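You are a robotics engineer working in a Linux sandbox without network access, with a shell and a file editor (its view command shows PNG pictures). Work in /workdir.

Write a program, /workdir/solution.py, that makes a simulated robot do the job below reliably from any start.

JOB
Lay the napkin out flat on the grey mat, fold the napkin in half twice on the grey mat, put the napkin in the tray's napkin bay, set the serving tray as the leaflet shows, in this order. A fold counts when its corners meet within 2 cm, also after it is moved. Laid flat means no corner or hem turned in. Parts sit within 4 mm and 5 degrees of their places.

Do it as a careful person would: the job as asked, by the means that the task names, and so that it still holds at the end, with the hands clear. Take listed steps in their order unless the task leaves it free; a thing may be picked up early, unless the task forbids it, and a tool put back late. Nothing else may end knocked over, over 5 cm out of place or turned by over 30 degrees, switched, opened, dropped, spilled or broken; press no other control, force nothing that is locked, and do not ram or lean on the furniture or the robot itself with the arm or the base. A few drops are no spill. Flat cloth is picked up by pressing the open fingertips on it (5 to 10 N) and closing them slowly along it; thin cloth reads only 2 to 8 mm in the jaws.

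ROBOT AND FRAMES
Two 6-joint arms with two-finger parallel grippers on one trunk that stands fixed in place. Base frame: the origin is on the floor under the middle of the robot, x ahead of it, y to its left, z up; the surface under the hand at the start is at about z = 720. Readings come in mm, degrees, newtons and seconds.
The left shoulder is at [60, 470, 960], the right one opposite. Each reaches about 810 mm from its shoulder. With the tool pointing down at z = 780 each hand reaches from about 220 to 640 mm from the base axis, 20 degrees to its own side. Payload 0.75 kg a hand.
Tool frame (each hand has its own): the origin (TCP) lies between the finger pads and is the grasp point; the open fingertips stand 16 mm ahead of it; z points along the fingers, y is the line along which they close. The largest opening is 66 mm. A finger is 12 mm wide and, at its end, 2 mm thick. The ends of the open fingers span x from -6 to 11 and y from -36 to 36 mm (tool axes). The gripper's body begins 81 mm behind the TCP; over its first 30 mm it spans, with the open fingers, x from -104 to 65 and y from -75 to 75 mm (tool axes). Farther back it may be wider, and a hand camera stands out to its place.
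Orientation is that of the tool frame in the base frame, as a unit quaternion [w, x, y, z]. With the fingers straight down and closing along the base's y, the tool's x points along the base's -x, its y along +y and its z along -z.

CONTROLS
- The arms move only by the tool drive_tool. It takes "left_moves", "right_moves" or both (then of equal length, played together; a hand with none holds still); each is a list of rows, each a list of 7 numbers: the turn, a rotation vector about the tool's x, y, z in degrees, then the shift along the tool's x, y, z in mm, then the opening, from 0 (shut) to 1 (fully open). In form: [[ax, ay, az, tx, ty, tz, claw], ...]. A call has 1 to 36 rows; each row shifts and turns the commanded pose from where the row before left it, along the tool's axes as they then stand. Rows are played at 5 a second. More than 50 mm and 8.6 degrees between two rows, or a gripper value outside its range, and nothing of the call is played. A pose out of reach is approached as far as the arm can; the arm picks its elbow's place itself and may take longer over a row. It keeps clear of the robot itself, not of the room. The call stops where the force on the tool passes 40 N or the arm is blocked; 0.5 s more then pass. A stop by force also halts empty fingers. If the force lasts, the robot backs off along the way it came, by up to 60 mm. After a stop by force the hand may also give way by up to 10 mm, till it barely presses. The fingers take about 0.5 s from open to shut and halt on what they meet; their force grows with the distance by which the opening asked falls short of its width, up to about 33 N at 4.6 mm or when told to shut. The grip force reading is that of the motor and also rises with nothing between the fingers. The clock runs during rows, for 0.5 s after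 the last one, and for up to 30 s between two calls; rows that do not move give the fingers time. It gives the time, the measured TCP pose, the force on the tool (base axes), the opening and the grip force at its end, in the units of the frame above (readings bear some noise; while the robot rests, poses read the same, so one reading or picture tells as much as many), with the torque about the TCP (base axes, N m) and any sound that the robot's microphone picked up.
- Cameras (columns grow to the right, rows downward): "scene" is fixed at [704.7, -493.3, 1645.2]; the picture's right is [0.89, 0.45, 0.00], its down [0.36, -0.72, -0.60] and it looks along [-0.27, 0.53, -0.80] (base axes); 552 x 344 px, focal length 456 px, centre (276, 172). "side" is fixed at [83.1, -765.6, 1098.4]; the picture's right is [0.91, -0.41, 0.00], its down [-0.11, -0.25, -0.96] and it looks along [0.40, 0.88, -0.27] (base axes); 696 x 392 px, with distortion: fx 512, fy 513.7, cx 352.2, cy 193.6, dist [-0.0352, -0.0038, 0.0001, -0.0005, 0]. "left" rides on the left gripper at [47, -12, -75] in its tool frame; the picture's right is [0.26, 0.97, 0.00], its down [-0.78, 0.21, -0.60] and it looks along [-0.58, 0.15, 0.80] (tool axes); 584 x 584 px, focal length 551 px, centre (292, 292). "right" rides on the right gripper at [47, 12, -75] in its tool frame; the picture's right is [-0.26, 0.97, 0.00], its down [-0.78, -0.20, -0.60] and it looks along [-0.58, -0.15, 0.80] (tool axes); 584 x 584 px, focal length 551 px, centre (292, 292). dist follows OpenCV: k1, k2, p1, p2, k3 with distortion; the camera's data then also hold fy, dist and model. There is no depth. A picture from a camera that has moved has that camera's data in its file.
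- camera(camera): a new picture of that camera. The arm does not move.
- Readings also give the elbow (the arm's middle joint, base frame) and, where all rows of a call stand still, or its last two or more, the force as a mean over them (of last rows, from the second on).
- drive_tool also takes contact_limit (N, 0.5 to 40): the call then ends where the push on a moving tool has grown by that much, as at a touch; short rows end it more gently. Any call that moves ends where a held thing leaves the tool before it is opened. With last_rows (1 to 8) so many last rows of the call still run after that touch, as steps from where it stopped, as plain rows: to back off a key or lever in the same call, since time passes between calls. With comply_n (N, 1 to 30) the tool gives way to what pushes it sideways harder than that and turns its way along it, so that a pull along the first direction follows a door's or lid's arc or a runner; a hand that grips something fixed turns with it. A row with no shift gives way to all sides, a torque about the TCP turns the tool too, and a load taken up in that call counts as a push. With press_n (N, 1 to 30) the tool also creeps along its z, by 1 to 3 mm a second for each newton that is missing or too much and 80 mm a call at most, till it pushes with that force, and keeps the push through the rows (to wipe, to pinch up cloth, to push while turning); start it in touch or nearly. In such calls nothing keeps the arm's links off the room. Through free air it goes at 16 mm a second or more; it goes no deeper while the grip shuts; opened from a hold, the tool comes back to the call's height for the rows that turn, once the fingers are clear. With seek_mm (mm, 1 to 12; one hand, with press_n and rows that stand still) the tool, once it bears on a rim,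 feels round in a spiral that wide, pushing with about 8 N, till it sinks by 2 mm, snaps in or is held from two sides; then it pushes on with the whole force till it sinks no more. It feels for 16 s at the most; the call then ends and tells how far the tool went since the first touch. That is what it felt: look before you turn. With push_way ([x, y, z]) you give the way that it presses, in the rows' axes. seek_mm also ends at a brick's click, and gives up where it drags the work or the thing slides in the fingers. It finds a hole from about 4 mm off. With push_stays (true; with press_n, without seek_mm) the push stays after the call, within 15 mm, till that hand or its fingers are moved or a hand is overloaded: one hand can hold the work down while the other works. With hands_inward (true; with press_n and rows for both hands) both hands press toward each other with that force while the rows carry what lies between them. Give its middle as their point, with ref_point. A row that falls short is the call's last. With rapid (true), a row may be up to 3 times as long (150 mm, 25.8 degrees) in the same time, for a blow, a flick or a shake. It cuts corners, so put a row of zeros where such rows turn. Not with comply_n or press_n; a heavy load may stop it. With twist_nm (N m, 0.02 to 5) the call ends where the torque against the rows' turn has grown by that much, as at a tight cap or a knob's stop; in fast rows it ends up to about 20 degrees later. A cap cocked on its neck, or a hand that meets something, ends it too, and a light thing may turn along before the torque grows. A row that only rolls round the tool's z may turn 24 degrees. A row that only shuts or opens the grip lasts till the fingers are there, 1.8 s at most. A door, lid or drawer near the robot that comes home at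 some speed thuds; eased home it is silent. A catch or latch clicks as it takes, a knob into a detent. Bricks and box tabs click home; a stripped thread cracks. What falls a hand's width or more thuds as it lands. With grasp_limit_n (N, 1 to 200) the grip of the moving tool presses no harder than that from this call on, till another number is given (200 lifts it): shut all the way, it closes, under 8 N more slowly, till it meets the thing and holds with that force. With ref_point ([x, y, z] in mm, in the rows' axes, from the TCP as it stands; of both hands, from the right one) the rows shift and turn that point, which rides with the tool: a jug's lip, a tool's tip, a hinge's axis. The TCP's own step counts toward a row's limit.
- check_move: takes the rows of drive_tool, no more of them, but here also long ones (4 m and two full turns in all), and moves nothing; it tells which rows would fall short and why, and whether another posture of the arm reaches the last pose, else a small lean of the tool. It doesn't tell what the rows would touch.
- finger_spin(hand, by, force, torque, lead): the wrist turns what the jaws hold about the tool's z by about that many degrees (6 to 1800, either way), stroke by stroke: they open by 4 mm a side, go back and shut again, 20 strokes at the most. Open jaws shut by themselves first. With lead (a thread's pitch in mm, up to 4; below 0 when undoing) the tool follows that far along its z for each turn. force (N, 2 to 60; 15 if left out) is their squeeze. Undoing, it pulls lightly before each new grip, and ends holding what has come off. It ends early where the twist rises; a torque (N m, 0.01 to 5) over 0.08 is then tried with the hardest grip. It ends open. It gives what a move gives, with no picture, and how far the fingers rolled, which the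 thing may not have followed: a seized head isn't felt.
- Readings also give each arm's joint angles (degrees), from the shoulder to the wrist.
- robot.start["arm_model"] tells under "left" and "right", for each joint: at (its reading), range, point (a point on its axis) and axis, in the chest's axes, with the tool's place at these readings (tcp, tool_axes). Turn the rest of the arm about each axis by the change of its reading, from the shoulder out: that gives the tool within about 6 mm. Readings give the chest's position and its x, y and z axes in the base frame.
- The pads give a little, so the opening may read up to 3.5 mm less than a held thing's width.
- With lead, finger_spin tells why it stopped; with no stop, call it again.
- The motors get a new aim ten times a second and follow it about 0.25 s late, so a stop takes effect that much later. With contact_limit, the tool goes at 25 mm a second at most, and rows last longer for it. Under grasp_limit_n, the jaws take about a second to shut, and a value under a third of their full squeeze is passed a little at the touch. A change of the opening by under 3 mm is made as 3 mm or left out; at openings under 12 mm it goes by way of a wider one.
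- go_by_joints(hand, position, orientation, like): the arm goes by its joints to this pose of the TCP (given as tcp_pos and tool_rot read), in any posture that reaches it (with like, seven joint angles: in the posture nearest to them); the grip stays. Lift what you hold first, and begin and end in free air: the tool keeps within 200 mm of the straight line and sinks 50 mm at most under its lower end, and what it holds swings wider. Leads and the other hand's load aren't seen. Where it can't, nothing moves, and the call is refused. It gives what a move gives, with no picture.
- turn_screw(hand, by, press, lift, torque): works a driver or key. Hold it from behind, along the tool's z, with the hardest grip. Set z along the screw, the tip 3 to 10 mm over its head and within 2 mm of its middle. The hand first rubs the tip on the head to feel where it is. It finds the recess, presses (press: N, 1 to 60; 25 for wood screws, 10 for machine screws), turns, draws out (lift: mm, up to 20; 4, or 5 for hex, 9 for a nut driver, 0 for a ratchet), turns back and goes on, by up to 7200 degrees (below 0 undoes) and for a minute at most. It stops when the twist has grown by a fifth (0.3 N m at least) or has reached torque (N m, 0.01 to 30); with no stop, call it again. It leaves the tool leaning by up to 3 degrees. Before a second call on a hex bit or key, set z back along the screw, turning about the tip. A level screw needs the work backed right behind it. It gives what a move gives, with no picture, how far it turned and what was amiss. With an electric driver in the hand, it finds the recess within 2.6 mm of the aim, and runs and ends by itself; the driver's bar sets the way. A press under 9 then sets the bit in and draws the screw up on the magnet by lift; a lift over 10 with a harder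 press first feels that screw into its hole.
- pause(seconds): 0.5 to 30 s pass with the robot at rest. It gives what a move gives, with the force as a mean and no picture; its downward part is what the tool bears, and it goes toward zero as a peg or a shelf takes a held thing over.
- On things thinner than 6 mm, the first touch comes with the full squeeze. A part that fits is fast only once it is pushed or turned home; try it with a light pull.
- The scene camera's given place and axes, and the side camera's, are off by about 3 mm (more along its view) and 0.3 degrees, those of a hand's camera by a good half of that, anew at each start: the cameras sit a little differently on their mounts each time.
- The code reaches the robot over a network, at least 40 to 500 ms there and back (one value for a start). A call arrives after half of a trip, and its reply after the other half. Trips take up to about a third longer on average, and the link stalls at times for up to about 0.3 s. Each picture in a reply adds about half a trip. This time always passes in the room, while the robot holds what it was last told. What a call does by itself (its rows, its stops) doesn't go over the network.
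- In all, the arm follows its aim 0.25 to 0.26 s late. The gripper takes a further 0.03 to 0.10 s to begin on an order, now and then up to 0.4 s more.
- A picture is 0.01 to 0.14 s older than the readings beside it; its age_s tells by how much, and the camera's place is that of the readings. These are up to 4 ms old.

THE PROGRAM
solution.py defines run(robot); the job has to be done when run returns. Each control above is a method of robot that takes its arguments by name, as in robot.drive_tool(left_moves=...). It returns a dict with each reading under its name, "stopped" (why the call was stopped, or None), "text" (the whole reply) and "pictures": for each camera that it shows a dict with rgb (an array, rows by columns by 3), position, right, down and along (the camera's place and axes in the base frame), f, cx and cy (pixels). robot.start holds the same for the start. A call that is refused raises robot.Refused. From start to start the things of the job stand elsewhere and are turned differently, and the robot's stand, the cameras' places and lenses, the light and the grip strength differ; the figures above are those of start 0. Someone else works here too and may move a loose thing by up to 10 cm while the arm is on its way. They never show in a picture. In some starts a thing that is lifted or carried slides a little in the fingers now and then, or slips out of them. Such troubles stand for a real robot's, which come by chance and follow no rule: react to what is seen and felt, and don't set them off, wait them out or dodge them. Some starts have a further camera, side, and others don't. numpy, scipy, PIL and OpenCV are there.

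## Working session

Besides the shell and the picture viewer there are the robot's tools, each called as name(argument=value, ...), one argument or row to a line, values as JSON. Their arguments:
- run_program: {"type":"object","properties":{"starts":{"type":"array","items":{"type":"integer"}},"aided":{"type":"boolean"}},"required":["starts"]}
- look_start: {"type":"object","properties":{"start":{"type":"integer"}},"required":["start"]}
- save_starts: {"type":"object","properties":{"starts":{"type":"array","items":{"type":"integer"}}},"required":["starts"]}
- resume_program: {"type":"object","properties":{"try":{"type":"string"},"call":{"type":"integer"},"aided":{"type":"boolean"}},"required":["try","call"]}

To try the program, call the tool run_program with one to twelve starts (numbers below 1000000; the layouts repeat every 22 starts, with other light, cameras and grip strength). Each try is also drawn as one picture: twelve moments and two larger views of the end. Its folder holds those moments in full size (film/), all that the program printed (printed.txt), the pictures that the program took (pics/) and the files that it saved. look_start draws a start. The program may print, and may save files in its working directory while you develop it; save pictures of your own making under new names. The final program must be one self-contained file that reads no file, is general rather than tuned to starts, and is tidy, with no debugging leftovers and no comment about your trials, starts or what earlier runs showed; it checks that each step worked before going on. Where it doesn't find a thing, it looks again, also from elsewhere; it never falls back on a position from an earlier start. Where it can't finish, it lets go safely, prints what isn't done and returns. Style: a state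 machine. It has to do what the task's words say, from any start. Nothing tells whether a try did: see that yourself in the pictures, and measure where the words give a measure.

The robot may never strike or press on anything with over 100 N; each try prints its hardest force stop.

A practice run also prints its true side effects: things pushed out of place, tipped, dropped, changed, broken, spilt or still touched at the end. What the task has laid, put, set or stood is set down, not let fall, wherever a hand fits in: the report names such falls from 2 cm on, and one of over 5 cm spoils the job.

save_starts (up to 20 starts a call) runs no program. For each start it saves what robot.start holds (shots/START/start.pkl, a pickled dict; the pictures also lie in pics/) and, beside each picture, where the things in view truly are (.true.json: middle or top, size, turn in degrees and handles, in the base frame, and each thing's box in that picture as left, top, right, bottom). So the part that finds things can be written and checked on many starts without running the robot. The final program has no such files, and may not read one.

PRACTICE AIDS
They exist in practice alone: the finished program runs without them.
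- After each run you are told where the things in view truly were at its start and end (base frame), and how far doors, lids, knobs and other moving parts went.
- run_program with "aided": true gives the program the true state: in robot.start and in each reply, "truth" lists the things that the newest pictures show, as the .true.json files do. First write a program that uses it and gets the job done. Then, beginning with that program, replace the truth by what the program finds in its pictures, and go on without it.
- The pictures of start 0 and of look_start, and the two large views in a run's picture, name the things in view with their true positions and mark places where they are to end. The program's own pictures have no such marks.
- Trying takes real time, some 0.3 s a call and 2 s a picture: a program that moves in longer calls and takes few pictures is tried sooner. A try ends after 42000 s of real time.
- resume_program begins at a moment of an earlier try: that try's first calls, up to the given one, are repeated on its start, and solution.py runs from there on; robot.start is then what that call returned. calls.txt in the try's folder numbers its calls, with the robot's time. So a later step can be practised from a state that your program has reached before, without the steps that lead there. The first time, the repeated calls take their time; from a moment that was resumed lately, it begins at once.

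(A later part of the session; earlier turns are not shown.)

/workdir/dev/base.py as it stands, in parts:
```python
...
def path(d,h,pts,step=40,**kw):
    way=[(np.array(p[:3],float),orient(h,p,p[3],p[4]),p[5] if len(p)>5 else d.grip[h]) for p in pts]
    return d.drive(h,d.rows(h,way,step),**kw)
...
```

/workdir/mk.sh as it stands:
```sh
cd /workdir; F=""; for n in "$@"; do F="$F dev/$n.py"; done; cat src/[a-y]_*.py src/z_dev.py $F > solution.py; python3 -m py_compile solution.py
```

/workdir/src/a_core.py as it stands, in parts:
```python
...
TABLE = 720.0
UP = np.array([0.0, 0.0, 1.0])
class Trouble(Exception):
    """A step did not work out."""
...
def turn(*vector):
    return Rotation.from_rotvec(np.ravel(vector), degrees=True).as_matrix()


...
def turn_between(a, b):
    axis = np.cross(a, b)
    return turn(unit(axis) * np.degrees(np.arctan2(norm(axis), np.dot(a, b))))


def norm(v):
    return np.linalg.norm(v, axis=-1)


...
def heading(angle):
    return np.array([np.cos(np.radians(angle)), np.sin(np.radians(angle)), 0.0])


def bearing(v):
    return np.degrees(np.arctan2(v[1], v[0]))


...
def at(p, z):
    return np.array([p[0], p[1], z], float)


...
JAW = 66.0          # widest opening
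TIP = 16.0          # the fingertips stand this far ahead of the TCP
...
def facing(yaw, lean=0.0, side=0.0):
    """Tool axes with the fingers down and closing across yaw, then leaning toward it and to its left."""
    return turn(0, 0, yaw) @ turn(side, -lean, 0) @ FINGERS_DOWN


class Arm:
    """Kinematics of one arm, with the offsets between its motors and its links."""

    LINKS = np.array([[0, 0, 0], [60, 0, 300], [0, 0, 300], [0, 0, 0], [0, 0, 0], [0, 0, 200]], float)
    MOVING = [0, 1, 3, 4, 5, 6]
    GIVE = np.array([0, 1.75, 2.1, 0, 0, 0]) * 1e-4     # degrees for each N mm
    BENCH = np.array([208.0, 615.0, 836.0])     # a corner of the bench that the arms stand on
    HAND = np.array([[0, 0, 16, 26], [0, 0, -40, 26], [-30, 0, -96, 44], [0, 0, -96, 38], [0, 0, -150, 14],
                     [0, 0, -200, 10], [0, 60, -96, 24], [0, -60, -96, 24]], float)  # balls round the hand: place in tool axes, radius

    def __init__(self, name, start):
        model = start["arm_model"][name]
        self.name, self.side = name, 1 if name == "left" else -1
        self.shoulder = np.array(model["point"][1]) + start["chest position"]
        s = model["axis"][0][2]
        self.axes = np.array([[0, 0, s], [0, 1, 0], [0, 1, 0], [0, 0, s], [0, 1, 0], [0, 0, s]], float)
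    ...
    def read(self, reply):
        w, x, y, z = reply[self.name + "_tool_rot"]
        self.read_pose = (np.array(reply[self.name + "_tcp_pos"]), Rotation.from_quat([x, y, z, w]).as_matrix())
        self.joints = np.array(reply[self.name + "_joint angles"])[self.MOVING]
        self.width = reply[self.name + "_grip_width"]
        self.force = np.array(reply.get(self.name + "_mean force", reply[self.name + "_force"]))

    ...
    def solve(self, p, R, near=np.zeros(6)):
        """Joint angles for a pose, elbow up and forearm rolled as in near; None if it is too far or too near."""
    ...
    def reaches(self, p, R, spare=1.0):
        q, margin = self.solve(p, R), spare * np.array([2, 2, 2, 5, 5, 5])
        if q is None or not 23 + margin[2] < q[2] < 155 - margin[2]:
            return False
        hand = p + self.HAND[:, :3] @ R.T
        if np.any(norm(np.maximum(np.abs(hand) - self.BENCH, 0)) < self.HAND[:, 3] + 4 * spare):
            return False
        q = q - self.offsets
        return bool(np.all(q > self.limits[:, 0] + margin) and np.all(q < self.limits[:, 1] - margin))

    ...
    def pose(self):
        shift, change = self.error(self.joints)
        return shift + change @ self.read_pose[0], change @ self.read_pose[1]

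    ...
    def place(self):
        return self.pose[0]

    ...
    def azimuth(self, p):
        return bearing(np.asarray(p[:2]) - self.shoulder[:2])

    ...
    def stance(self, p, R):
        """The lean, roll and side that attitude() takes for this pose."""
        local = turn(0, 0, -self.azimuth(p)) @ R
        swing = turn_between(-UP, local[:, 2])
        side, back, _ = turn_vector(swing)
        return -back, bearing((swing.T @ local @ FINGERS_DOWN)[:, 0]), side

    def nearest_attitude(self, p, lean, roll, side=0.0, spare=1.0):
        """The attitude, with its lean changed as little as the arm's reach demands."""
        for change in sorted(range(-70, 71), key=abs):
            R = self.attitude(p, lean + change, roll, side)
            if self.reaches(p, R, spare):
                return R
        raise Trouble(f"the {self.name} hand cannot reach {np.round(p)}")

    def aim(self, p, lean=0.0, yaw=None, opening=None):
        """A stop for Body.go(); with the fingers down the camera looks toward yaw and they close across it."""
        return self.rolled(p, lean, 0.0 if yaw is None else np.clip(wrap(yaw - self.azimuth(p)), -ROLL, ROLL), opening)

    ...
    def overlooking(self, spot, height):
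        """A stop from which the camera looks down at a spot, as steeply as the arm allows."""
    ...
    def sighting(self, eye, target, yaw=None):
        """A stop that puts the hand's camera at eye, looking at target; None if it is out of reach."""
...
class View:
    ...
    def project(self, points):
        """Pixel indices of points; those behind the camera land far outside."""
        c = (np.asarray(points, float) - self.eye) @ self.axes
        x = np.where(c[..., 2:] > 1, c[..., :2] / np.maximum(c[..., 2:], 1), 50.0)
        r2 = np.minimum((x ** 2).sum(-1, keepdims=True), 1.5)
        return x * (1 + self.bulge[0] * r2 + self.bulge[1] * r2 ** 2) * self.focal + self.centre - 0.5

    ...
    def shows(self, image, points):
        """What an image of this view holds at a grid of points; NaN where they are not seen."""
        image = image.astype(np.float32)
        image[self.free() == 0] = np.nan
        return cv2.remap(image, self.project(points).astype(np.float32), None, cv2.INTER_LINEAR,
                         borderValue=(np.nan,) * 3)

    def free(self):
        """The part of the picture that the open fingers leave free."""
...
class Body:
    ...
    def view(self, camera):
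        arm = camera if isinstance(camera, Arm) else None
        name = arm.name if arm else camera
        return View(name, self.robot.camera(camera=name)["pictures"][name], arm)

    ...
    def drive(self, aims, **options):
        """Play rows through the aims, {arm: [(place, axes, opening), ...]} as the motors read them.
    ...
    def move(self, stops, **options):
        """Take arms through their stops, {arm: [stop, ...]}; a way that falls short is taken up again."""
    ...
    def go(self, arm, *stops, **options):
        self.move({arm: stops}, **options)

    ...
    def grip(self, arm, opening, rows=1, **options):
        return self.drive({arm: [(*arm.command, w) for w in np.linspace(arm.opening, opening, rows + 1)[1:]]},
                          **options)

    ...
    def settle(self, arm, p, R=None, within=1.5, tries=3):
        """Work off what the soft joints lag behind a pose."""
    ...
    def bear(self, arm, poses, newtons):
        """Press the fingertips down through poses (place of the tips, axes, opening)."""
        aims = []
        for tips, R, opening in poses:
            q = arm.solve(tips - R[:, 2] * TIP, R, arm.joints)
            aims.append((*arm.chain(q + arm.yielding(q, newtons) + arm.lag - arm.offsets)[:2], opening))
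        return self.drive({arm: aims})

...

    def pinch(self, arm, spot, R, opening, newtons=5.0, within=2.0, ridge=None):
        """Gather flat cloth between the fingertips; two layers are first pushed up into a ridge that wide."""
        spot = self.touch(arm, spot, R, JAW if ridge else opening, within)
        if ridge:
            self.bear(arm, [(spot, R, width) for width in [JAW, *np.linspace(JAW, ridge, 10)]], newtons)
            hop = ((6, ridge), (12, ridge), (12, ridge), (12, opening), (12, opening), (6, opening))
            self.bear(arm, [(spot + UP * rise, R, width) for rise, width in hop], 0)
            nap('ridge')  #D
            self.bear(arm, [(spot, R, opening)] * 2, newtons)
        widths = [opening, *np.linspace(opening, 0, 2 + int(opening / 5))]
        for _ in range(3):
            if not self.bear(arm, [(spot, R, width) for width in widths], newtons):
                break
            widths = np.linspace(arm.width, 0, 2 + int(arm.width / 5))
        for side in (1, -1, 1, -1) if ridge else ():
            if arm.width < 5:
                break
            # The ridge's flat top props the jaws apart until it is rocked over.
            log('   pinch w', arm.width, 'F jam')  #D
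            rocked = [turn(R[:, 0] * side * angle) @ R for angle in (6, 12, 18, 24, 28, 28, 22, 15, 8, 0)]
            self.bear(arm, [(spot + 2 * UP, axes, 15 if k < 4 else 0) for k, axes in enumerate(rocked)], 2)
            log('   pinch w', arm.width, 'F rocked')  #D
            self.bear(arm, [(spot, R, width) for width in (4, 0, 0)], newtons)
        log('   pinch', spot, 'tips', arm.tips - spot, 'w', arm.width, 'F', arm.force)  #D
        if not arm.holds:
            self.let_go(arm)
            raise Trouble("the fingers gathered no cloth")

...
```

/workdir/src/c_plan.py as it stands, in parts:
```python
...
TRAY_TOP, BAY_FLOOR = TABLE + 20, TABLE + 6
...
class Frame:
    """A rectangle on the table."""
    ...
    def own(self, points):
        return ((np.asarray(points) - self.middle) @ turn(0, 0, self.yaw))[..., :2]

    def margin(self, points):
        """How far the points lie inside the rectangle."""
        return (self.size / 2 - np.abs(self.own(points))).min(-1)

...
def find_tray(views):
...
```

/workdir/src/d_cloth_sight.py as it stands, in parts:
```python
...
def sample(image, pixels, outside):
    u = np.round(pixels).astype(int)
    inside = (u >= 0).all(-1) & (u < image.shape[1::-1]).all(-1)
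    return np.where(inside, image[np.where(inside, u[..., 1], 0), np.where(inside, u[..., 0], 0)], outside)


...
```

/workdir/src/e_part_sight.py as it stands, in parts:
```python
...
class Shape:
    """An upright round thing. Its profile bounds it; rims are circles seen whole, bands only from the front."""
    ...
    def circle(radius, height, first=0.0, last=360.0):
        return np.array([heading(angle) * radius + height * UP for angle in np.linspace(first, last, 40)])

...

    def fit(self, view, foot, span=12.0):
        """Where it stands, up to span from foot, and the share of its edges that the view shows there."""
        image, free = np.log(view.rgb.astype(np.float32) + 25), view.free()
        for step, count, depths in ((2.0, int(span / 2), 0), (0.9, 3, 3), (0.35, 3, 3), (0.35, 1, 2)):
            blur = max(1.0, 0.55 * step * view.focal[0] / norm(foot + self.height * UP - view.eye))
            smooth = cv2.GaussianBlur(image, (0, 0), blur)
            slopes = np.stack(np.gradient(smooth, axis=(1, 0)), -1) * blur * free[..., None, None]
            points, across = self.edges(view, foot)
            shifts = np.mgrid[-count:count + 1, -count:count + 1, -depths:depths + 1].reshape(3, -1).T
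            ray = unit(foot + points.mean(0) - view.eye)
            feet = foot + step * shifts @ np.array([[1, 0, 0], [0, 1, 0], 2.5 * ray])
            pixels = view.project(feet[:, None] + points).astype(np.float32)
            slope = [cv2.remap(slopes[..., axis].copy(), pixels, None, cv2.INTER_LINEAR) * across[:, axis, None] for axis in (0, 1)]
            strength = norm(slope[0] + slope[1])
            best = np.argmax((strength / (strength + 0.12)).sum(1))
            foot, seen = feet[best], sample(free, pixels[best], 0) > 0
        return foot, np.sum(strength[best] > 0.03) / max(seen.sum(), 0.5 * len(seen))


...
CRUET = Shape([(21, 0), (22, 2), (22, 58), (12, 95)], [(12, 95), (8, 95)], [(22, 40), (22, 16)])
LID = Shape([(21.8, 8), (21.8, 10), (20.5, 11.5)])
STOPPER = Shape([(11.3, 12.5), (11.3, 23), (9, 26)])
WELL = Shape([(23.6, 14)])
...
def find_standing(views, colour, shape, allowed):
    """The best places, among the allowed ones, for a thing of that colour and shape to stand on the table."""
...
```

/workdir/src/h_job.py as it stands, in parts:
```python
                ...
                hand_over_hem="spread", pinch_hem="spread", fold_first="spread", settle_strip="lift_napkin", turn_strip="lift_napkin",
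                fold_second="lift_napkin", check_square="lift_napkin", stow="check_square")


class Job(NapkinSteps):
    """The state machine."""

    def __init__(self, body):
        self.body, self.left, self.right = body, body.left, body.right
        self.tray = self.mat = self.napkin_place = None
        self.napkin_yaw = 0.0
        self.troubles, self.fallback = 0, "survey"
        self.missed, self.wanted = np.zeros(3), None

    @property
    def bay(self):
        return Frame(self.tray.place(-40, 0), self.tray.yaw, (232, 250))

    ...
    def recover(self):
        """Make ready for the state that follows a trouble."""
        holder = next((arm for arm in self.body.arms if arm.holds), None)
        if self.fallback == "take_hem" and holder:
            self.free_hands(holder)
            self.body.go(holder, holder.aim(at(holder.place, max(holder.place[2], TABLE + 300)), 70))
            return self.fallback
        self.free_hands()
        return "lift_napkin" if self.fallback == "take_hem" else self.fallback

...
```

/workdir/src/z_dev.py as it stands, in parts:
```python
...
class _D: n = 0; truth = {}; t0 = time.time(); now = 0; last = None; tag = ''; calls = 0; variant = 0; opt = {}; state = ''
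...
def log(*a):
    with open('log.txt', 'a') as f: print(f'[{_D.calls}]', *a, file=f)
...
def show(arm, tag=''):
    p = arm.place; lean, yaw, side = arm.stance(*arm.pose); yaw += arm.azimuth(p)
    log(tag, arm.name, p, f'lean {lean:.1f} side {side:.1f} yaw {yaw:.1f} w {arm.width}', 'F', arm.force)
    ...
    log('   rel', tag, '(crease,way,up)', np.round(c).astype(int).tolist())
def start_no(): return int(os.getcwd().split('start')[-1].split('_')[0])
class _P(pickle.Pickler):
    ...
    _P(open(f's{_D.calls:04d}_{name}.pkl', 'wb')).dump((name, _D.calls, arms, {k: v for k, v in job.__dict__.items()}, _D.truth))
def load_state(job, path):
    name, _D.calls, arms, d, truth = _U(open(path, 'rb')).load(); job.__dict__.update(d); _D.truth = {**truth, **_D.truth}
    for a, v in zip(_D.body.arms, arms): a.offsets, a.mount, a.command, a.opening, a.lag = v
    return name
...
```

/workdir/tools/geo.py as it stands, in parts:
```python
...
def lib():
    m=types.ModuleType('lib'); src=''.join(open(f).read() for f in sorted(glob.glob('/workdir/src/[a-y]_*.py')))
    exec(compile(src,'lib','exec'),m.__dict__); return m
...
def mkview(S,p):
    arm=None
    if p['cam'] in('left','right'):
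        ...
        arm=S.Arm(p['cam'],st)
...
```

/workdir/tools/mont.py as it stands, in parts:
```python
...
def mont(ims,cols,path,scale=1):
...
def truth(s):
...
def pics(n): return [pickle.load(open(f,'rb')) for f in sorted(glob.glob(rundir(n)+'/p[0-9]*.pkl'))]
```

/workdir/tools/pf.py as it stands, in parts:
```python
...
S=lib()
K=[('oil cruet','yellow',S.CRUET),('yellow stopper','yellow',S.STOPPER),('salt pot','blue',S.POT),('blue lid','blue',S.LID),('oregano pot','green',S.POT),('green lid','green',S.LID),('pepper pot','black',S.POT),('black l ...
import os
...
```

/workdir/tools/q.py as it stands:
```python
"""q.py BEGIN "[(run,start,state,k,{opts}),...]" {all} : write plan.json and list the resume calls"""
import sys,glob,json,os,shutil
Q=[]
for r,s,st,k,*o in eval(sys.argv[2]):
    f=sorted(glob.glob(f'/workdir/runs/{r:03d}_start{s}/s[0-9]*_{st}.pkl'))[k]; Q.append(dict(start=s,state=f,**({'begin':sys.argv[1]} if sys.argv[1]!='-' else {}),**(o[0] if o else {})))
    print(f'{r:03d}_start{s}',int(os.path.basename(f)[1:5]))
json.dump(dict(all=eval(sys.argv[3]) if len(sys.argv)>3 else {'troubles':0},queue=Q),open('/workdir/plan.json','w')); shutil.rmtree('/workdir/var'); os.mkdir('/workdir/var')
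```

```bash
cd /workdir && cat > src/g_parts.py <<'E'


# --------------------------------------------------------- setting the tray

WELLS_X, WELL_DEPTH = 128.0, 14.0
ABOVE_ALL = TABLE + 175


class Part:
    """A vessel that goes into the well at that y of the tray, or a cap that goes onto a vessel."""

    def __init__(self, name, colour, shape, height, grip, width, depth, seat):
        self.name, self.colour, self.shape, self.height = name, colour, shape, height
        self.grip, self.width, self.depth, self.seat = grip, width, depth, seat
        self.foot, self.seated = None, False

    @property
    def is_cap(self):
        return isinstance(self.seat, Part)

    def held_at(self, foot, R):
        """The TCP that holds it, standing at foot, close to the fingertips."""
        return foot + self.grip * UP - R[:, 2] * (TIP - 6)


def all_parts():
    """The parts in the leaflet's order: the vessels, then what closes them."""
    pots = [Part(name + " pot", colour, POT, 46, 33, 44, WELL_DEPTH, y)
            for name, colour, y in (("salt", "blue", 31.7), ("oregano", "green", -31.7), ("pepper", "black", -95.0))]
    cruet = Part("oil cruet", "yellow", CRUET, 95, 52, 44, WELL_DEPTH, 95.0)
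    lids = [Part(pot.colour + " lid", pot.colour, LID, 25, 23, 14, 8, pot) for pot in pots]
    return [*pots, cruet, *lids, Part("yellow stopper", "yellow", STOPPER, 26, 22.5, 22.6, 12, cruet)]


def hand_points(opening):
    """Points on the outside of the hand, in tool axes."""
    fingers = [(x * (8 + 0.15 * back), y * (opening / 2 + thick), TIP - back) for back in (0, 15, 35, 55, 75)
               for x in (-1, 1) for y in (-1, 1) for thick in (0, min(2 + 0.4 * back, 75 - opening / 2))]
    body = [(x, y * half, z) for x, half in ((-104, 28), (-75, 28), (-45, 75), (-5, 75), (35, 75), (65, 42))
            for y in np.linspace(-1, 1, 7) for z in (-81, -111)]
    return np.array(fingers + body)


class TraySteps:
    """The states that set the tray. Each returns the next one."""

    def room(self, points, part, beyond=None):
        """How far points keep from the table, the tray, the other parts and the leaflet, which may stand just beyond x."""
        points = points.reshape(-1, 3)
        heights = points[:, 2] - TABLE
        gaps = [heights, np.maximum(-self.tray.margin(points), heights - 20), np.maximum(-self.bay.margin(points), heights - 28)]
        if beyond is not None:
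            gaps.append(max(beyond + 44, 600) + 0.25 * heights - points[:, 0])
        for other in self.parts:
            if other is not part and other.foot is not None:
                radii = np.where(points[:, 2] > other.foot[2] + 76, 12, other.shape.radius)
                gaps.append(np.maximum(norm((points - other.foot)[:, :2]) - radii, points[:, 2] - other.foot[2] - other.height))
        return np.min(gaps)

    def park(self, arm):
        stop = arm.aim((300, 440 * arm.side, 1060), 20, opening=JAW)
        if norm(arm.place - stop[0]) > 40:
            self.travel(arm, stop)

    def travel(self, arm, stop):
        """Take the empty hand over everything to a stop."""
        p, R, _ = stop
        above = [(at(arm.place, ABOVE_ALL), None, None)] if arm.place[2] < ABOVE_ALL - 15 else []
        if p[2] < ABOVE_ALL - 15:
            above.append((at(p, ABOVE_ALL), arm.nearest_attitude(at(p, ABOVE_ALL), *arm.stance(p, R)), stop[2]))
        self.body.go(arm, *above, stop, speed=230)

    def inspect(self, arm, shape, foot, span=12.0):
        """Look closely at a thing of that shape near foot; returns where it stands and how well it shows."""
        top, out = foot + shape.height * UP, heading(arm.azimuth(foot))
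        for distance, slant in ((distance, slant) for distance in (175, 240, 320) for slant in range(33, 66, 4)):
            stop = arm.sighting(top + distance * (turn(np.cross(out, UP) * slant) @ UP), top, bearing(out))
            if stop and self.room(stop[0] + hand_points(JAW) @ stop[1].T, None, foot[0]) > 12:
                self.park(self.body.other(arm))
                self.travel(arm, stop)
                _D.tag = 'inspect!'  #D
                found = shape.fit(self.body.view(arm), foot, span)
                log('   inspect', arm.name, slant, foot, '->', found[0] - foot, round(found[1], 2))  #D
                return found
        raise Trouble(f"the {arm.name} camera cannot look at {np.round(foot)}")

    def see_tray(self):
        """Find the tray anew; the parts that sit in it have gone along with it."""
        views, before = [], self.tray
        for arm in self.body.arms:
            self.park(self.body.other(arm))
            for x in (-60, 60):
                self.travel(arm, arm.overlooking(before.place(x, 0), 520))
                _D.tag = 'tray!'  #D
                views.append(self.body.view(arm))
        self.tray = find_tray(views)
        log('   tray', self.tray.middle - before.middle, self.tray.yaw - before.yaw)  #D
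        for part in self.parts:
            if part.seated:
                part.foot = self.tray.place(*before.own(part.foot), part.foot[2])

    def find_parts(self):
        """Look over the table beside the tray for the parts that are not in it yet."""
        self.see_tray()
        right, views, edge = self.right, [], self.tray.middle[1] - 135
        spots = [(300, -70), (560, -70), (560, -230), (300, -230), (430, 0), (430, -150), (400, 300), (260, 60)]
        for count, (x, y) in enumerate(spots, 1):
            self.travel(right, right.overlooking(np.array([x, edge + y, TABLE]), 450))
            _D.tag = 'parts!'  #D
            views.append(self.body.view(right))
            if count in (4, 6, 8):
                missing = self.place_parts(views)
                if not missing:
                    return "choose_way"
        raise Trouble(f"the {missing[0].name} is not seen standing on the table")

    def place_parts(self, views):
        """Give each loose part its place by the views; returns those that they do not show."""
        loose, taken = [part for part in self.parts if not part.seated], []

        def allowed(points):
            return np.all([self.tray.margin(points) < -8] + [norm((points - foot)[..., :2]) > 31 for foot in taken], 0)

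        for part in sorted(loose, key=lambda part: (CRUET, LID, POT, STOPPER).index(part.shape)):
            found = [part.shape.agree(views, foot) for score, foot in find_standing(views, part.colour, part.shape, allowed) if score > 0.3]
            foot, share = max(found, key=lambda option: option[1], default=(None, 0))
            log('   found', part.name, [round(f[1], 2) for f in found], off(part, foot))  #D
            part.foot = foot if share > 0.6 else None
            taken += [foot] if share > 0.6 else []
        return [part for part in loose if part.foot is None]

    def home(self, part):
        """Where its foot is when it sits in its place."""
        if part.is_cap:
            return part.seat.foot + (part.seat.height - part.depth) * UP
        return self.tray.place(WELLS_X, part.seat, TRAY_TOP - part.depth)

    def stances(self, arm, part, foot):
        """For each lean at which the hand can be at the part standing at foot: the cost and roll of its best way."""
        found, hand = {}, hand_points(min(part.width + 18, JAW) if foot[2] < TABLE + 4 else part.width + 9)
        for lean in range(-35, 56, 5) if norm((foot - arm.shoulder)[:2]) < 775 else ():
            for roll in sorted(range(-160, 161, 20), key=abs):
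                if lean in found and found[lean][0] < 0.15 * abs(roll):
                    break
                R = facing(arm.azimuth(foot) + roll, lean)
                p = part.held_at(foot, R)
                if arm.reaches(p, R, 1.3) and arm.reaches(p - R[:, 2] * 55, R) and arm.reaches(p - 8 * UP, R, 0.3):
                    room = self.room(np.array([p + hand @ R.T - R[:, 2] * back for back in (0, 28, 55)]), part, foot[0])
                    cost = 0.15 * abs(roll) + 2 * max(0, 12 - room)
                    if room > 1 and (lean not in found or cost < found[lean][0]):
                        found[lean] = cost, roll
        return found

    def carrying(self, arm, part, goal, lean, rolls):
        """Feet and tool axes that carry the part upright, and as low as is safe, to above a goal; or None."""
        shares = np.linspace(0, 1, 3 + int(max(abs(rolls[1] - rolls[0]) / 20, norm(goal - part.foot) / 40)))
        hand, base = hand_points(part.width), Shape.circle(part.shape.radius, 0)[::4]
        for rise in (36, 46, 64, 86, 112, 135):
            feet = np.array([part.foot + (goal - part.foot) * share for share in shares])
            feet[:, 2] = np.maximum(TABLE + rise, np.interp(shares, (0, 0.5, 1), (part.foot[2] + 28, TABLE, goal[2] + part.depth + 20)))
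            way = [(foot, facing(arm.azimuth(foot) + rolls[0] + (rolls[1] - rolls[0]) * share, lean)) for foot, share in zip(feet, shares)]
            if all(arm.reaches(part.held_at(foot, R), R) and self.room(foot + base, part) > 13
                   and self.room(part.held_at(foot, R) + hand @ R.T, part) > 13 for foot, R in way):
                return way
        return None

    def best_move(self, part, goal):
        """The arm and the way for it to carry the part to a goal, or None."""
        options = []
        for arm in self.body.arms:
            first = self.stances(arm, part, part.foot)
            last = self.stances(arm, part, goal) if first else {}
            options += [(first[lean][0] + last[lean][0] + 0.4 * abs(lean - 15), arm, lean, (first[lean][1], last[lean][1]))
                        for lean in first if lean in last]
        for cost, arm, lean, rolls in sorted(options, key=lambda option: option[0]):
            way = self.carrying(arm, part, goal, lean, rolls)
            if way:
                log('   move', part.name, arm.name, 'lean', lean, 'rolls', rolls, 'cost', round(cost), 'rise', round(way[1][0][2] - TABLE), 'to', goal)  #D
                return arm, way
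        return None

    def choose_way(self):
        """Plan the next part's move: into its place, or first to a free spot from where a hand can take it there."""
        part = self.part = next((part for part in self.parts if not part.seated), None)
        if not part:
            return "check_tray"
        foot, home = part.foot, self.home(part)
        self.goal, self.move = home, self.best_move(part, home)
        if self.move:
            return "aim_at_seat"
        setter = min(self.body.arms, key=lambda arm: norm(home - arm.shoulder))
        spots = np.array([[x, self.tray.middle[1] + y, TABLE] for x in range(270, 520, 30) for y in range(-330, 331, 15)])
        spots = [spot for spot in spots if self.room(spot + UP * 15 + Shape.circle(44, 0), part) > 14]
        spots.sort(key=lambda spot: max(norm(spot - setter.shoulder), 560) + max(norm(spot - self.right.shoulder), 600) + 0.15 * norm(spot - foot))
        for spot in spots[:40:2]:
            part.foot = spot
            onward = self.best_move(part, home)
            part.foot = foot
            self.goal, self.move = spot, onward and self.best_move(part, spot)
            if self.move:
                return "take_part"
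        raise Trouble(f"no hand can bring the {part.name} to its place")

    def aim_at_seat(self):
        """Measure the well or the vessel that the part goes into, with the hand that will set it."""
        part, arm = self.part, self.move[0]
        shape, foot = (part.seat.shape, part.seat.foot) if part.is_cap else (WELL, self.goal)
        found, share = self.inspect(arm, shape, foot)
        if share < 0.7 or abs(found[2] - foot[2]) > 7:
            raise Trouble(f"the place for the {part.name} is not where it was")
        self.goal = self.goal + found - foot
        return "take_part"

    def take_part(self):
        body, part, (arm, way) = self.body, self.part, self.move
        R, opening = way[0][1], min(part.width + 18, JAW)
        self.park(body.other(arm))
        for back, span in ((55, 16), (0, 5)):
            stop = part.held_at(part.foot, R) - R[:, 2] * back, R, JAW if back or part.width > 40 else opening
            if back:
                self.travel(arm, stop)
            else:
                body.go(arm, (stop[0] - R[:, 2] * 6 + 2 * UP, *stop[1:]), speed=90)
                body.settle(arm, stop[0], R, within=1.2)
            _D.tag = 'part!'  #D
            foot, share = part.shape.fit(body.view(arm), part.foot, span) if stop[2] == JAW else (part.foot, 1.0)
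            log('   part', back, foot - part.foot, round(share, 2), off(part, foot))  #D
            if share < 0.65:
                body.go(arm, (stop[0] - R[:, 2] * (55 - back), R, None))
                raise Trouble(f"the {part.name} is not where it was")
            part.foot = foot
        body.grip(arm, part.width + 6)
        body.grip(arm, 0, 2)
        p, R = arm.pose
        self.in_hand = (part.foot - p) @ R * [1, 0, 1]
        self.upright = R.T @ UP
        log('   grasp w', arm.width, 'in hand', (part.foot - p) @ R, 'want', (part.foot - part.held_at(part.foot, R)) @ R)  #D
        _D.tag = 'held!'; body.view(arm)  #D
        if abs(arm.width - part.width + 1.5) > 4:
            raise Trouble(f"the fingers did not get the {part.name}")
        return "set_part"

    def set_part(self):
        """Carry the part to its goal, lower it until it is borne, and let go."""
        body, part, (arm, way) = self.body, self.part, self.move
        final = self.goal[2] > TABLE + 1e-6 and self.tray.margin(self.goal) > 0
        feet = [at(part.foot, way[0][0][2])] + [foot for foot, _ in way[1:-1]] + [at(self.goal, way[-1][0][2])]
        axes = [turn_between(R @ self.upright, UP) @ R for _, R in way]
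        body.go(arm, *[(foot - R @ self.in_hand, R, None) for foot, R in zip(feet, axes)], speed=130)
        _D.tag = 'carried!'; body.view(arm)  #D
        if abs(arm.width - part.width + 1.5) > 4:
            raise Trouble(f"the {part.name} slipped from the hand")
        R = axes[-1]
        body.lower(arm, self.goal - R @ self.in_hand, R, part.depth if final else 0)
        part.foot = arm.place + arm.pose[1] @ self.in_hand
        log('   set', part.foot - self.goal)  #D
        body.grip(arm, part.width + 9, 2)
        body.go(arm, (arm.place - arm.pose[1][:, 2] * 55, arm.pose[1], None), speed=100)
        return "check_part" if final else "choose_way"

    def check_part(self):
        part = self.part
        part.foot, share = self.inspect(self.move[0], part.shape, part.foot)
        miss = part.foot - self.goal
        log('   check', part.name, miss, round(share, 2), seat_error(part))  #D
        if share < 0.65:
            raise Trouble(f"the {part.name} does not stand upright in its place")
        part.seated = norm(miss[:2]) < 4 and miss[2] < 3.5
        return "choose_way"

    def check_tray(self):
        return None
E
python3 - <<'E'
import re
s=open('/workdir/src/e_part_sight.py').read()
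s=s.replace('''

POT = ''','''
    def agree(self, views, foot):
        """Where the views that have it well in sight put it on the table, and how much of it they show."""
        top = foot + self.circle(self.radius + 8, self.height)
        views = sorted(views, key=lambda view: (-sample(view.free(), view.project(top), 0).sum(), norm(view.eye - foot)))[:2]
        feet, shares = zip(*[self.fit(view, foot, 16 if self.height > 60 else 6, level=True) for view in views])
        return np.mean(feet, 0), np.mean(shares) - 0.03 * norm(feet[0] - feet[-1])


POT = ''',1)
s=s.replace('def fit(self, view, foot, span=12.0):','def fit(self, view, foot, span=12.0, level=False):')
s=s.replace('''(0.35, 1, 2)):
''','''(0.35, 1, 2))[:2 if level else 4]:
            depths = 0 if level else depths
''')
open('/workdir/src/e_part_sight.py','w').write(s)
s=open('/workdir/src/a_core.py').read()
s=s.replace('''[[0, 0, 16, 26], [0, 0, -40, 26], [-30''','''[[-30''')
s=s.replace('''        if np.any(norm(np.maximum(np.abs(hand) - self.BENCH, 0)) < self.HAND[:, 3] + 4 * spare):''','''        if np.any(norm(np.maximum(np.abs(hand) - self.BENCH, 0)) < self.HAND[:, 3] + 4 * spare) or p[0] < 190 and p[2] < 880:''')
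s=s.replace('''    def pinch(self''','''    def lower(self, arm, p, R, depth):
        """Lower what the hand holds to the pose p, its last depth into a hole, and feel for the hole if it is missed."""
        rim, tip = p + depth * UP, R[:, 2] * TIP
        self.go(arm, (rim + 14 * UP, R, None), speed=80)
        for height in (10, 7, 5, 4) if depth else (8,):
            self.settle(arm, rim + height * UP, R, within=0.6, tries=1)
            log('      over', arm.place - rim)  #D
        arm.lag = arm.solve(*arm.command, arm.joints) - arm.solve(*arm.read_pose, arm.joints)
        self.bear(arm, [(rim + tip + z * UP, R, 0) for z in np.linspace(2, -depth, 3 + int(depth / 3))], 0)
        for _ in range(3):
            height = arm.place[2]
            log('      down', arm.place - p, arm.force)  #D
            self.bear(arm, [(at(p, max(min(height, p[2]), height - 8)) + tip, R, 0)] * 2, 4)
            if height - arm.place[2] < 0.8:
                break
        log('      borne', arm.place - p, arm.force)  #D
        if depth and arm.place[2] > p[2] + 0.45 * depth:
            down = [float(v) for v in -UP @ arm.pose[1]]
            self.drive({arm: [(*arm.command, 0)] * 3}, press_n=6, seek_mm=6, push_way=down)
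            log('      sought', arm.place - p, arm.force, _D.last['text'][:300].split('time:')[0])  #D

    def pinch(self''',1)
open('/workdir/src/a_core.py','w').write(s)
s=open('/workdir/src/h_job.py').read()
s=s.replace('class Job(NapkinSteps):','class Job(NapkinSteps, TraySteps):')
s=s.replace('''        self.missed, self.wanted = np.zeros(3), None
''','''        self.missed, self.wanted = np.zeros(3), None
        self.parts = all_parts()
''')
s=s.replace('''stow="check_square")''','''stow="check_square",
                find_parts="find_parts", choose_way="find_parts", aim_at_seat="find_parts", take_part="find_parts",
                set_part="find_parts", check_part="find_parts", check_tray="find_parts")''')
s=s.replace('''        holder = next((arm for arm in self.body.arms if arm.holds), None)
''','''        holder = next((arm for arm in self.body.arms if arm.holds), None)
        if self.fallback == "find_parts":
            for arm in self.body.arms:
                if arm.opening == 0:
                    self.body.grip(arm, min(arm.width + 14, JAW), 2)
            return self.fallback
''')
open('/workdir/src/h_job.py','w').write(s)
s=open('/workdir/src/z_dev.py').read()
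s=s.replace('def start_no','''def off(part, foot):
    t = _D.truth.get(part.name)
    return '' if t is None or foot is None else foot - np.array(t['centre']) + part.height / 2 * UP
def seat_error(part):
    t, tray = _D.truth.get(part.name), _D.truth.get('serving tray')
    if t is None: return ''
    if part.is_cap: base = np.array(_D.truth[part.seat.name]['centre']) + part.seat.height / 2 * UP
    else: base = Frame(tray['centre'], tray['yaw'] + 90, (1, 1)).place(WELLS_X, part.seat, TRAY_TOP)
    return 'TRUE', np.array(t['centre']) - part.height / 2 * UP - base, 'tilt', t['tilt'], tray['centre'][:2]
def start_no''')
s=s.replace("job.__dict__.update(d); _D.truth","job.__dict__.update(d); fix_shapes(job); _D.truth")
s=s.replace('def load_state','''def fix_shapes(job):
    new = all_parts()
    for a, b in zip(new, job.parts): a.foot, a.seated = b.foot, b.seated
    if getattr(job, 'part', None): job.part = next(p for p in new if p.name == job.part.name)
    job.parts = new
def load_state''')
open('/workdir/src/z_dev.py','w').write(s)
E
grep -n "HAND = " -A2 src/a_core.py; sh mk.sh main; python3 tools/q.py find_parts "[(110,6,'hand_over_hem',0,{})]" "{'troubles':1}"
```

```text
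86:    HAND = np.array([[-30, 0, -96, 44], [0, 0, -96, 38], [0, 0, -150, 14],
87-                     [0, 0, -200, 10], [0, 60, -96, 24], [0, -60, -96, 24]], float)  # balls round the hand: place in tool axes, radius
88-
110_start6 165
```

resume_program(
  try="110_start6",
  call=165,
  aided=true,
)

```text
start 6: the program ran to its end; ended at 396 s after 52 calls; force stops 0; side effects: none; picture: runs/164_start6/film.png
truly, at the start (base frame, mm): napkin middle [356.0, -28.0, 747.0], its own corners [[263.0, 68.0, 727.0], [301.0, -100.0, 727.0], [350.0, -38.0, 797.0], [444.0, 70.0, 727.0]], 21% lying open; grey mat top [518.0, 370.0, 720.0], turned -90.0 degrees; tray's napkin bay top [345.0, -21.0, 726.0], turned -89.0 degrees; serving tray middle [385.0, -20.0, 730.0], turned -89.0 degrees; oil cruet middle [603.0, -199.0, 767.0], turned 83.0 degrees; yellow stopper middle [549.0, -279.0, 733.0], turned 86.0 degrees; salt pot middle [442.0, -247.0, 743.0], turned -38.0 degrees; blue lid middle [480.0, -364.0, 732.0], turned -91.0 degrees; oregano pot middle [357.0, -249.0, 743.0], turned -5.0 degrees; green lid middle [341.0, -349.0, 732.0], turned -11.0 degrees; pepper pot middle [275.0, -221.0, 743.0], turned 3.0 degrees; black lid middle [250.0, -316.0, 732.0], turned 95.0 degrees; caper jar middle [443.0, -525.0, 753.0], turned -90.0 degrees; olive oil tin middle [312.0, -525.0, 740.0], turned 0.0 degrees; sea salt box middle [533.0, -520.0, 740.0], turned -86.0 degrees; shipping label middle [593.0, -645.0, 795.0], turned -90.0 degrees
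truly, at the end (base frame, mm): napkin middle [497.0, 344.0, 721.0], its own corners [[720.0, 482.0, 721.0], [626.0, 123.0, 721.0], [271.0, 208.0, 721.0], [365.0, 562.0, 721.0]], 98% lying open; grey mat top [518.0, 370.0, 720.0], turned -90.0 degrees; tray's napkin bay top [345.0, -21.0, 726.0], turned -89.0 degrees; serving tray middle [385.0, -20.0, 730.0], turned -89.0 degrees; oil cruet middle [603.0, -199.0, 767.0], turned 83.0 degrees; yellow stopper middle [549.0, -279.0, 733.0], turned 86.0 degrees; salt pot middle [442.0, -247.0, 743.0], turned -38.0 degrees; blue lid middle [480.0, -364.0, 732.0], turned -91.0 degrees; oregano pot middle [357.0, -249.0, 743.0], turned -5.0 degrees; green lid middle [341.0, -349.0, 732.0], turned -11.0 degrees; pepper pot middle [275.0, -221.0, 743.0], turned 3.0 degrees; black lid middle [250.0, -316.0, 732.0], turned 95.0 degrees
truly, parts that move: brown carton left wall turns from 90 (shut) to 0 (open) degrees: 2 at the start, 2 to 2 on the way, 2 at the end
solution.py:975: RuntimeWarning: overflow encountered in scalar negative
  views = sorted(views, key=lambda view: (-sample(view.free(), view.project(top), 0).sum(), norm(view.eye - foot)))[:2]
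find_parts: the salt pot is not seen standing on the table
solution.py:975: RuntimeWarning: overflow encountered in scalar negative
  views = sorted(views, key=lambda view: (-sample(view.free(), view.project(top), 0).sum(), norm(view.eye - foot)))[:2]
find_parts: the salt pot is not seen standing on the table
```

```bash
cd /workdir && cat runs/164_start6/log.txt | cut -c1-220 | head -120
```

```text
[165] options {'troubles': 1, 'start': 6, 'state': '/workdir/runs/110_start6/s0165_hand_over_hem.pkl', 'begin': 'find_parts'}
[165] == find_parts t=0 real=0
[175]    tray [0. 0. 0.] 0.5
[183]    found oil cruet [np.float64(-0.3)] [ -5.9 -19.3   0.5]
[183]    found blue lid [np.float64(0.13), np.float64(0.0)] [ 5.6 -4.4  0.5]
[183]    found green lid [np.float64(0.9), np.float64(0.0)] [11.1 -0.6  0.5]
[183]    found black lid [np.float64(0.0), np.float64(0.0)] [  1.3 -10.7   0.5]
[183]    found salt pot [np.float64(0.41), np.float64(0.05), np.float64(0.0)] [10.  -3.9  0. ]
[183]    found oregano pot [np.float64(0.95), np.float64(0.0)] [11.   1.4  0. ]
[183]    found pepper pot [np.float64(0.0), np.float64(0.0)] [ 2.3 -7.7  0. ]
[183]    found yellow stopper [np.float64(0.0)] [ 2.3 -9.7  0. ]
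[187]    found oil cruet [np.float64(-0.28)] [ -5.9 -18.3   0.5]
[187]    found blue lid [np.float64(0.13), np.float64(0.0)] [ 5.6 -4.4  0.5]
[187]    found green lid [np.float64(0.97)] [10.   0.6  0.5]
[187]    found black lid [np.float64(0.0), np.float64(0.0)] [  1.3 -10.7   0.5]
[187]    found salt pot [np.float64(0.41), np.float64(-0.01), np.float64(0.0)] [10.  -3.9  0. ]
[187]    found oregano pot [np.float64(0.96)] [10.6  1.4  0. ]
[187]    found pepper pot [np.float64(0.0), np.float64(0.0)] [ 2.3 -7.7  0. ]
[187]    found yellow stopper [np.float64(0.0), np.float64(0.0)] [ 2.3 -9.7  0. ]
[191]    found oil cruet [np.float64(-0.28)] [ -5.9 -18.3   0.5]
[191]    found blue lid [np.float64(0.0), np.float64(0.0)] [ 1.3 -8.7  0.5]
[191]    found green lid [np.float64(0.11)] [ 5.1 -3.4  0.5]
[191]    found black lid [np.float64(0.0), np.float64(0.0)] [  1.3 -10.7   0.5]
[191]    found salt pot [np.float64(-0.12), np.float64(0.0), np.float64(0.0)] [  29.3 -125.7    0. ]
[191]    found oregano pot [np.float64(0.13), np.float64(-0.22)] [ 6.6 -3.3  0. ]
[191]    found pepper pot [np.float64(0.0), np.float64(0.0)] [ 2.3 -7.7  0. ]
[191]    found yellow stopper [np.float64(0.0), np.float64(0.0)] [ 2.3 -9.7  0. ]
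[191] !! find_parts the salt pot is not seen standing on the table
[191] == recover t=351.2 real=51
[191] == find_parts t=351.2 real=51
[201]    tray [0. 0. 0.] 0.0
[209]    found oil cruet [np.float64(-0.11)] [-11.2 -19.3   0.5]
[209]    found blue lid [np.float64(0.13), np.float64(0.0)] [ 5.6 -4.4  0.5]
[209]    found green lid [np.float64(0.9), np.float64(0.0)] [10.6 -0.6  0.5]
[209]    found black lid [np.float64(0.0), np.float64(0.0)] [  1.3 -10.7   0.5]
[209]    found salt pot [np.float64(0.39), np.float64(0.05), np.float64(0.0)] [ 9.6 -3.9  0. ]
[209]    found oregano pot [np.float64(0.93)] [10.6  1.4  0. ]
[209]    found pepper pot [np.float64(0.0), np.float64(0.0)] [ 2.3 -7.7  0. ]
[209]    found yellow stopper [np.float64(0.0)] [ 2.3 -9.7  0. ]
[213]    found oil cruet [np.float64(-0.06)] [-11.2 -18.3   0.5]
[213]    found blue lid [np.float64(0.13), np.float64(0.0)] [ 5.6 -4.4  0.5]
[213]    found green lid [np.float64(1.0)] [9.9 0.1 0.5]
[213]    found black lid [np.float64(0.0), np.float64(0.0)] [  1.3 -10.7   0.5]
[213]    found salt pot [np.float64(0.33), np.float64(-0.01), np.float64(-0.48)] [ 9.6 -4.9  0. ]
[213]    found oregano pot [np.float64(1.0)] [10.1  1.   0. ]
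[213]    found pepper pot [np.float64(0.0), np.float64(0.0)] [ 2.3 -7.7  0. ]
[213]    found yellow stopper [np.float64(0.0), np.float64(0.0)] [ 2.3 -9.7  0. ]
[217]    found oil cruet [np.float64(-0.06)] [-11.2 -18.3   0.5]
[217]    found blue lid [np.float64(0.0), np.float64(0.0)] [ 1.3 -8.7  0.5]
[217]    found green lid [np.float64(0.13)] [ 5.1 -3.8  0.5]
[217]    found black lid [np.float64(0.0), np.float64(0.0)] [  1.3 -10.7   0.5]
[217]    found salt pot [np.float64(-0.12), np.float64(0.0), np.float64(-0.48)] [  29.3 -125.7    0. ]
[217]    found oregano pot [np.float64(0.15), np.float64(-0.22)] [ 6.2 -3.3  0. ]
[217]    found pepper pot [np.float64(0.0), np.float64(0.0)] [ 2.3 -7.7  0. ]
[217]    found yellow stopper [np.float64(0.0), np.float64(0.0)] [ 2.3 -9.7  0. ]
[217] !! find_parts the salt pot is not seen standing on the table
[217] == end t=395.1 real=106
```

```bash
cd /workdir && sed -i 's/-sample(view.free(), view.project(top), 0).sum()/-sample(view.free(), view.project(top), 0).mean()/' src/e_part_sight.py && sed -i 's/\[round(f\[1\], 2) for f in found\]/[float(round(f[1], 2)) for f in found]/' src/g_parts.py && cat > tools/pf2.py <<'E'
import sys;sys.path.insert(0,'/workdir/tools')
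from geo import *
import time
S=lib(); S.log=print
P=pics(sys.argv[1]); T={}
for p in P[:12]:
    for t in p['truth']: T[t['name']]=t
S.off=lambda part,foot: '' if foot is None else foot-T[part.name]['centre']+part.height/2*S.UP
V=[mkview(S,p) for p in P if p['tag']=='parts!'][:int(sys.argv[2])]
j=object.__new__(S.Job); j.parts=S.all_parts(); j.tray=S.find_tray([mkview(S,p) for p in P if p['tag']=='tray!'][:4])
t=time.time(); j.place_parts(V); print(time.time()-t)
mont([v.rgb[::-1,::-1] for v in V],4,'/workdir/view/m.png',0.6)
E
python3 tools/pf2.py 164:6 4
```

```text
   found oil cruet [-0.01] [17.45 -9.55  0.5 ]
   found blue lid [0.97, 0.27] [10.45  0.    0.5 ]
   found green lid [0.9, 0.43] [11.1  -0.55  0.5 ]
   found black lid [0.96, 0.65] [10.    1.45  0.5 ]
   found salt pot [0.97, 0.37, 0.37] [10.45  0.    0.  ]
   found oregano pot [0.95, 0.54] [11.    1.45  0.  ]
   found pepper pot [0.94] [11.   2.1  0. ]
   found yellow stopper [0.97] [11.   -0.55  0.  ]
2.5416693687438965
```

View /workdir/view/m.png

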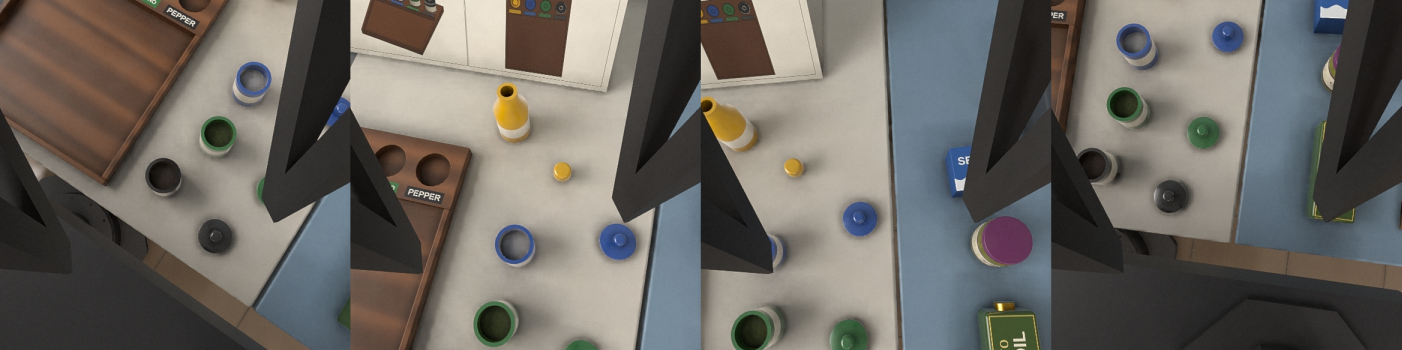

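```bash
cd /workdir && python3 - <<'E'
s=open('/workdir/src/e_part_sight.py').read()
a=s.index('    def agree'); b=s.index('\n\nPOT = ')
s=s[:a]+'''    def agree(self, views, foot):
        """Where the nearest views that have all of it in sight put it on the table, and how much of it they show."""
        bounds = foot + np.concatenate([self.circle(radius + 4, height) for radius, height in self.profile])
        views = [view for view in views if sample(view.free(), view.project(bounds), 0).mean() > 0.9]
        fits = [self.fit(view, foot, 6 + 0.18 * self.height, level=True) for view in sorted(views, key=lambda view: norm(view.eye - foot))[:2]]
        feet, shares = zip(*fits or [(foot, 0)])
        return np.mean(feet, 0), np.mean(shares) - 0.03 * norm(feet[0] - feet[-1]) - 0.1 * (len(fits) < 2)
'''+s[b:]
open('/workdir/src/e_part_sight.py','w').write(s)
s=open('/workdir/src/g_parts.py').read()
s=s.replace('[(300, -70), (560, -70), (560, -230), (300, -230), (430, 0), (430, -150), (400, 300), (260, 60)]','[(320, -60), (540, -40), (560, -160), (420, -220), (320, -160), (430, 20), (480, -300), (400, 300), (280, 80)]').replace('count in (4, 6, 8)','count in (5, 7, 9)')
s=s.replace('''            found = [part.shape.agree(views, foot) for score, foot in find_standing(views, part.colour, part.shape, allowed) if score > 0.3]
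            foot, share = max(found, key=lambda option: option[1], default=(None, 0))
''','''            found = [(*part.shape.agree(views, foot), score) for score, foot in find_standing(views, part.colour, part.shape, allowed)
                     if score > 0.3]
            foot, share, _ = max(found, key=lambda option: option[1] + option[2], default=(None, 0, 0))
''').replace("[float(round(f[1], 2)) for f in found]","[f'{f[1]:.2f}/{f[2]:.2f}' for f in found]")
open('/workdir/src/g_parts.py','w').write(s)
E
python3 tools/pf2.py 164:6 4 | head -3; sh mk.sh main; python3 tools/q.py find_parts "[(110,6,'hand_over_hem',0,{})]" "{'troubles':1}"
```

```text
   found oil cruet ['0.86/0.65'] [11.9 -0.1  0.5]
   found blue lid ['0.97/0.90', '-0.10/0.37'] [10.45  0.    0.5 ]
   found green lid ['0.90/0.80', '-0.10/0.34'] [11.   1.   0.5]
110_start6 165
```

resume_program(
  try="110_start6",
  call=165,
  aided=true,
)

```text
start 6: the program ran to its end; ended at 492 s after 124 calls; force stops 0; side effects: none; picture: runs/165_start6/film.png
truly, at the start (base frame, mm): napkin middle [356.0, -28.0, 747.0], its own corners [[263.0, 68.0, 727.0], [301.0, -100.0, 727.0], [350.0, -38.0, 797.0], [444.0, 70.0, 727.0]], 21% lying open; grey mat top [518.0, 370.0, 720.0], turned -90.0 degrees; tray's napkin bay top [345.0, -21.0, 726.0], turned -89.0 degrees; serving tray middle [385.0, -20.0, 730.0], turned -89.0 degrees; oil cruet middle [603.0, -199.0, 767.0], turned 83.0 degrees; yellow stopper middle [549.0, -279.0, 733.0], turned 86.0 degrees; salt pot middle [442.0, -247.0, 743.0], turned -38.0 degrees; blue lid middle [480.0, -364.0, 732.0], turned -91.0 degrees; oregano pot middle [357.0, -249.0, 743.0], turned -5.0 degrees; green lid middle [341.0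, -349.0, 732.0], turned -11.0 degrees; pepper pot middle [275.0, -221.0, 743.0], turned 3.0 degrees; black lid middle [250.0, -316.0, 732.0], turned 95.0 degrees; caper jar middle [443.0, -525.0, 753.0], turned -90.0 degrees; olive oil tin middle [312.0, -525.0, 740.0], turned 0.0 degrees; sea salt box middle [533.0, -520.0, 740.0], turned -86.0 degrees; shipping label middle [593.0, -645.0, 795.0], turned -90.0 degrees
truly, at the end (base frame, mm): napkin middle [497.0, 344.0, 721.0], its own corners [[720.0, 482.0, 721.0], [626.0, 123.0, 721.0], [271.0, 208.0, 721.0], [365.0, 562.0, 721.0]], 98% lying open; grey mat top [518.0, 370.0, 720.0], turned -90.0 degrees; tray's napkin bay top [345.0, -21.0, 726.0], turned -89.0 degrees; serving tray middle [385.0, -20.0, 730.0], turned -89.0 degrees; oil cruet middle [603.0, -199.0, 767.0], turned 83.0 degrees; yellow stopper middle [549.0, -279.0, 733.0], turned 86.0 degrees; salt pot middle [509.0, 17.0, 749.0], turned -20.0 degrees; blue lid middle [480.0, -364.0, 732.0], turned -91.0 degrees; oregano pot middle [512.0, -50.0, 749.0], turned -2.0 degrees; green lid middle [341.0, -349.0, 732.0], turned -11.0 degrees; pepper pot middle [514.0, -112.0, 749.0], turned 12.0 degrees; black lid middle [250.0, -316.0, 732.0], turned 95.0 degrees; tray leaflet middle [779.0, -101.0, 853.0], turned -89.0 degrees; sea salt box middle [533.0, -520.0, 740.0], turned -86.0 degrees; caper jar middle [443.0, -525.0, 753.0], turned -90.0 degrees; olive oil tin middle [312.0, -525.0, 740.0], turned 0.0 degrees
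truly, parts that move: brown carton left wall turns from 90 (shut) to 0 (open) degrees: 2 at the start, 2 to 2 on the way, 2 at the end
take_part: the salt pot is not where it was
take_part: the oil cruet is not where it was
```

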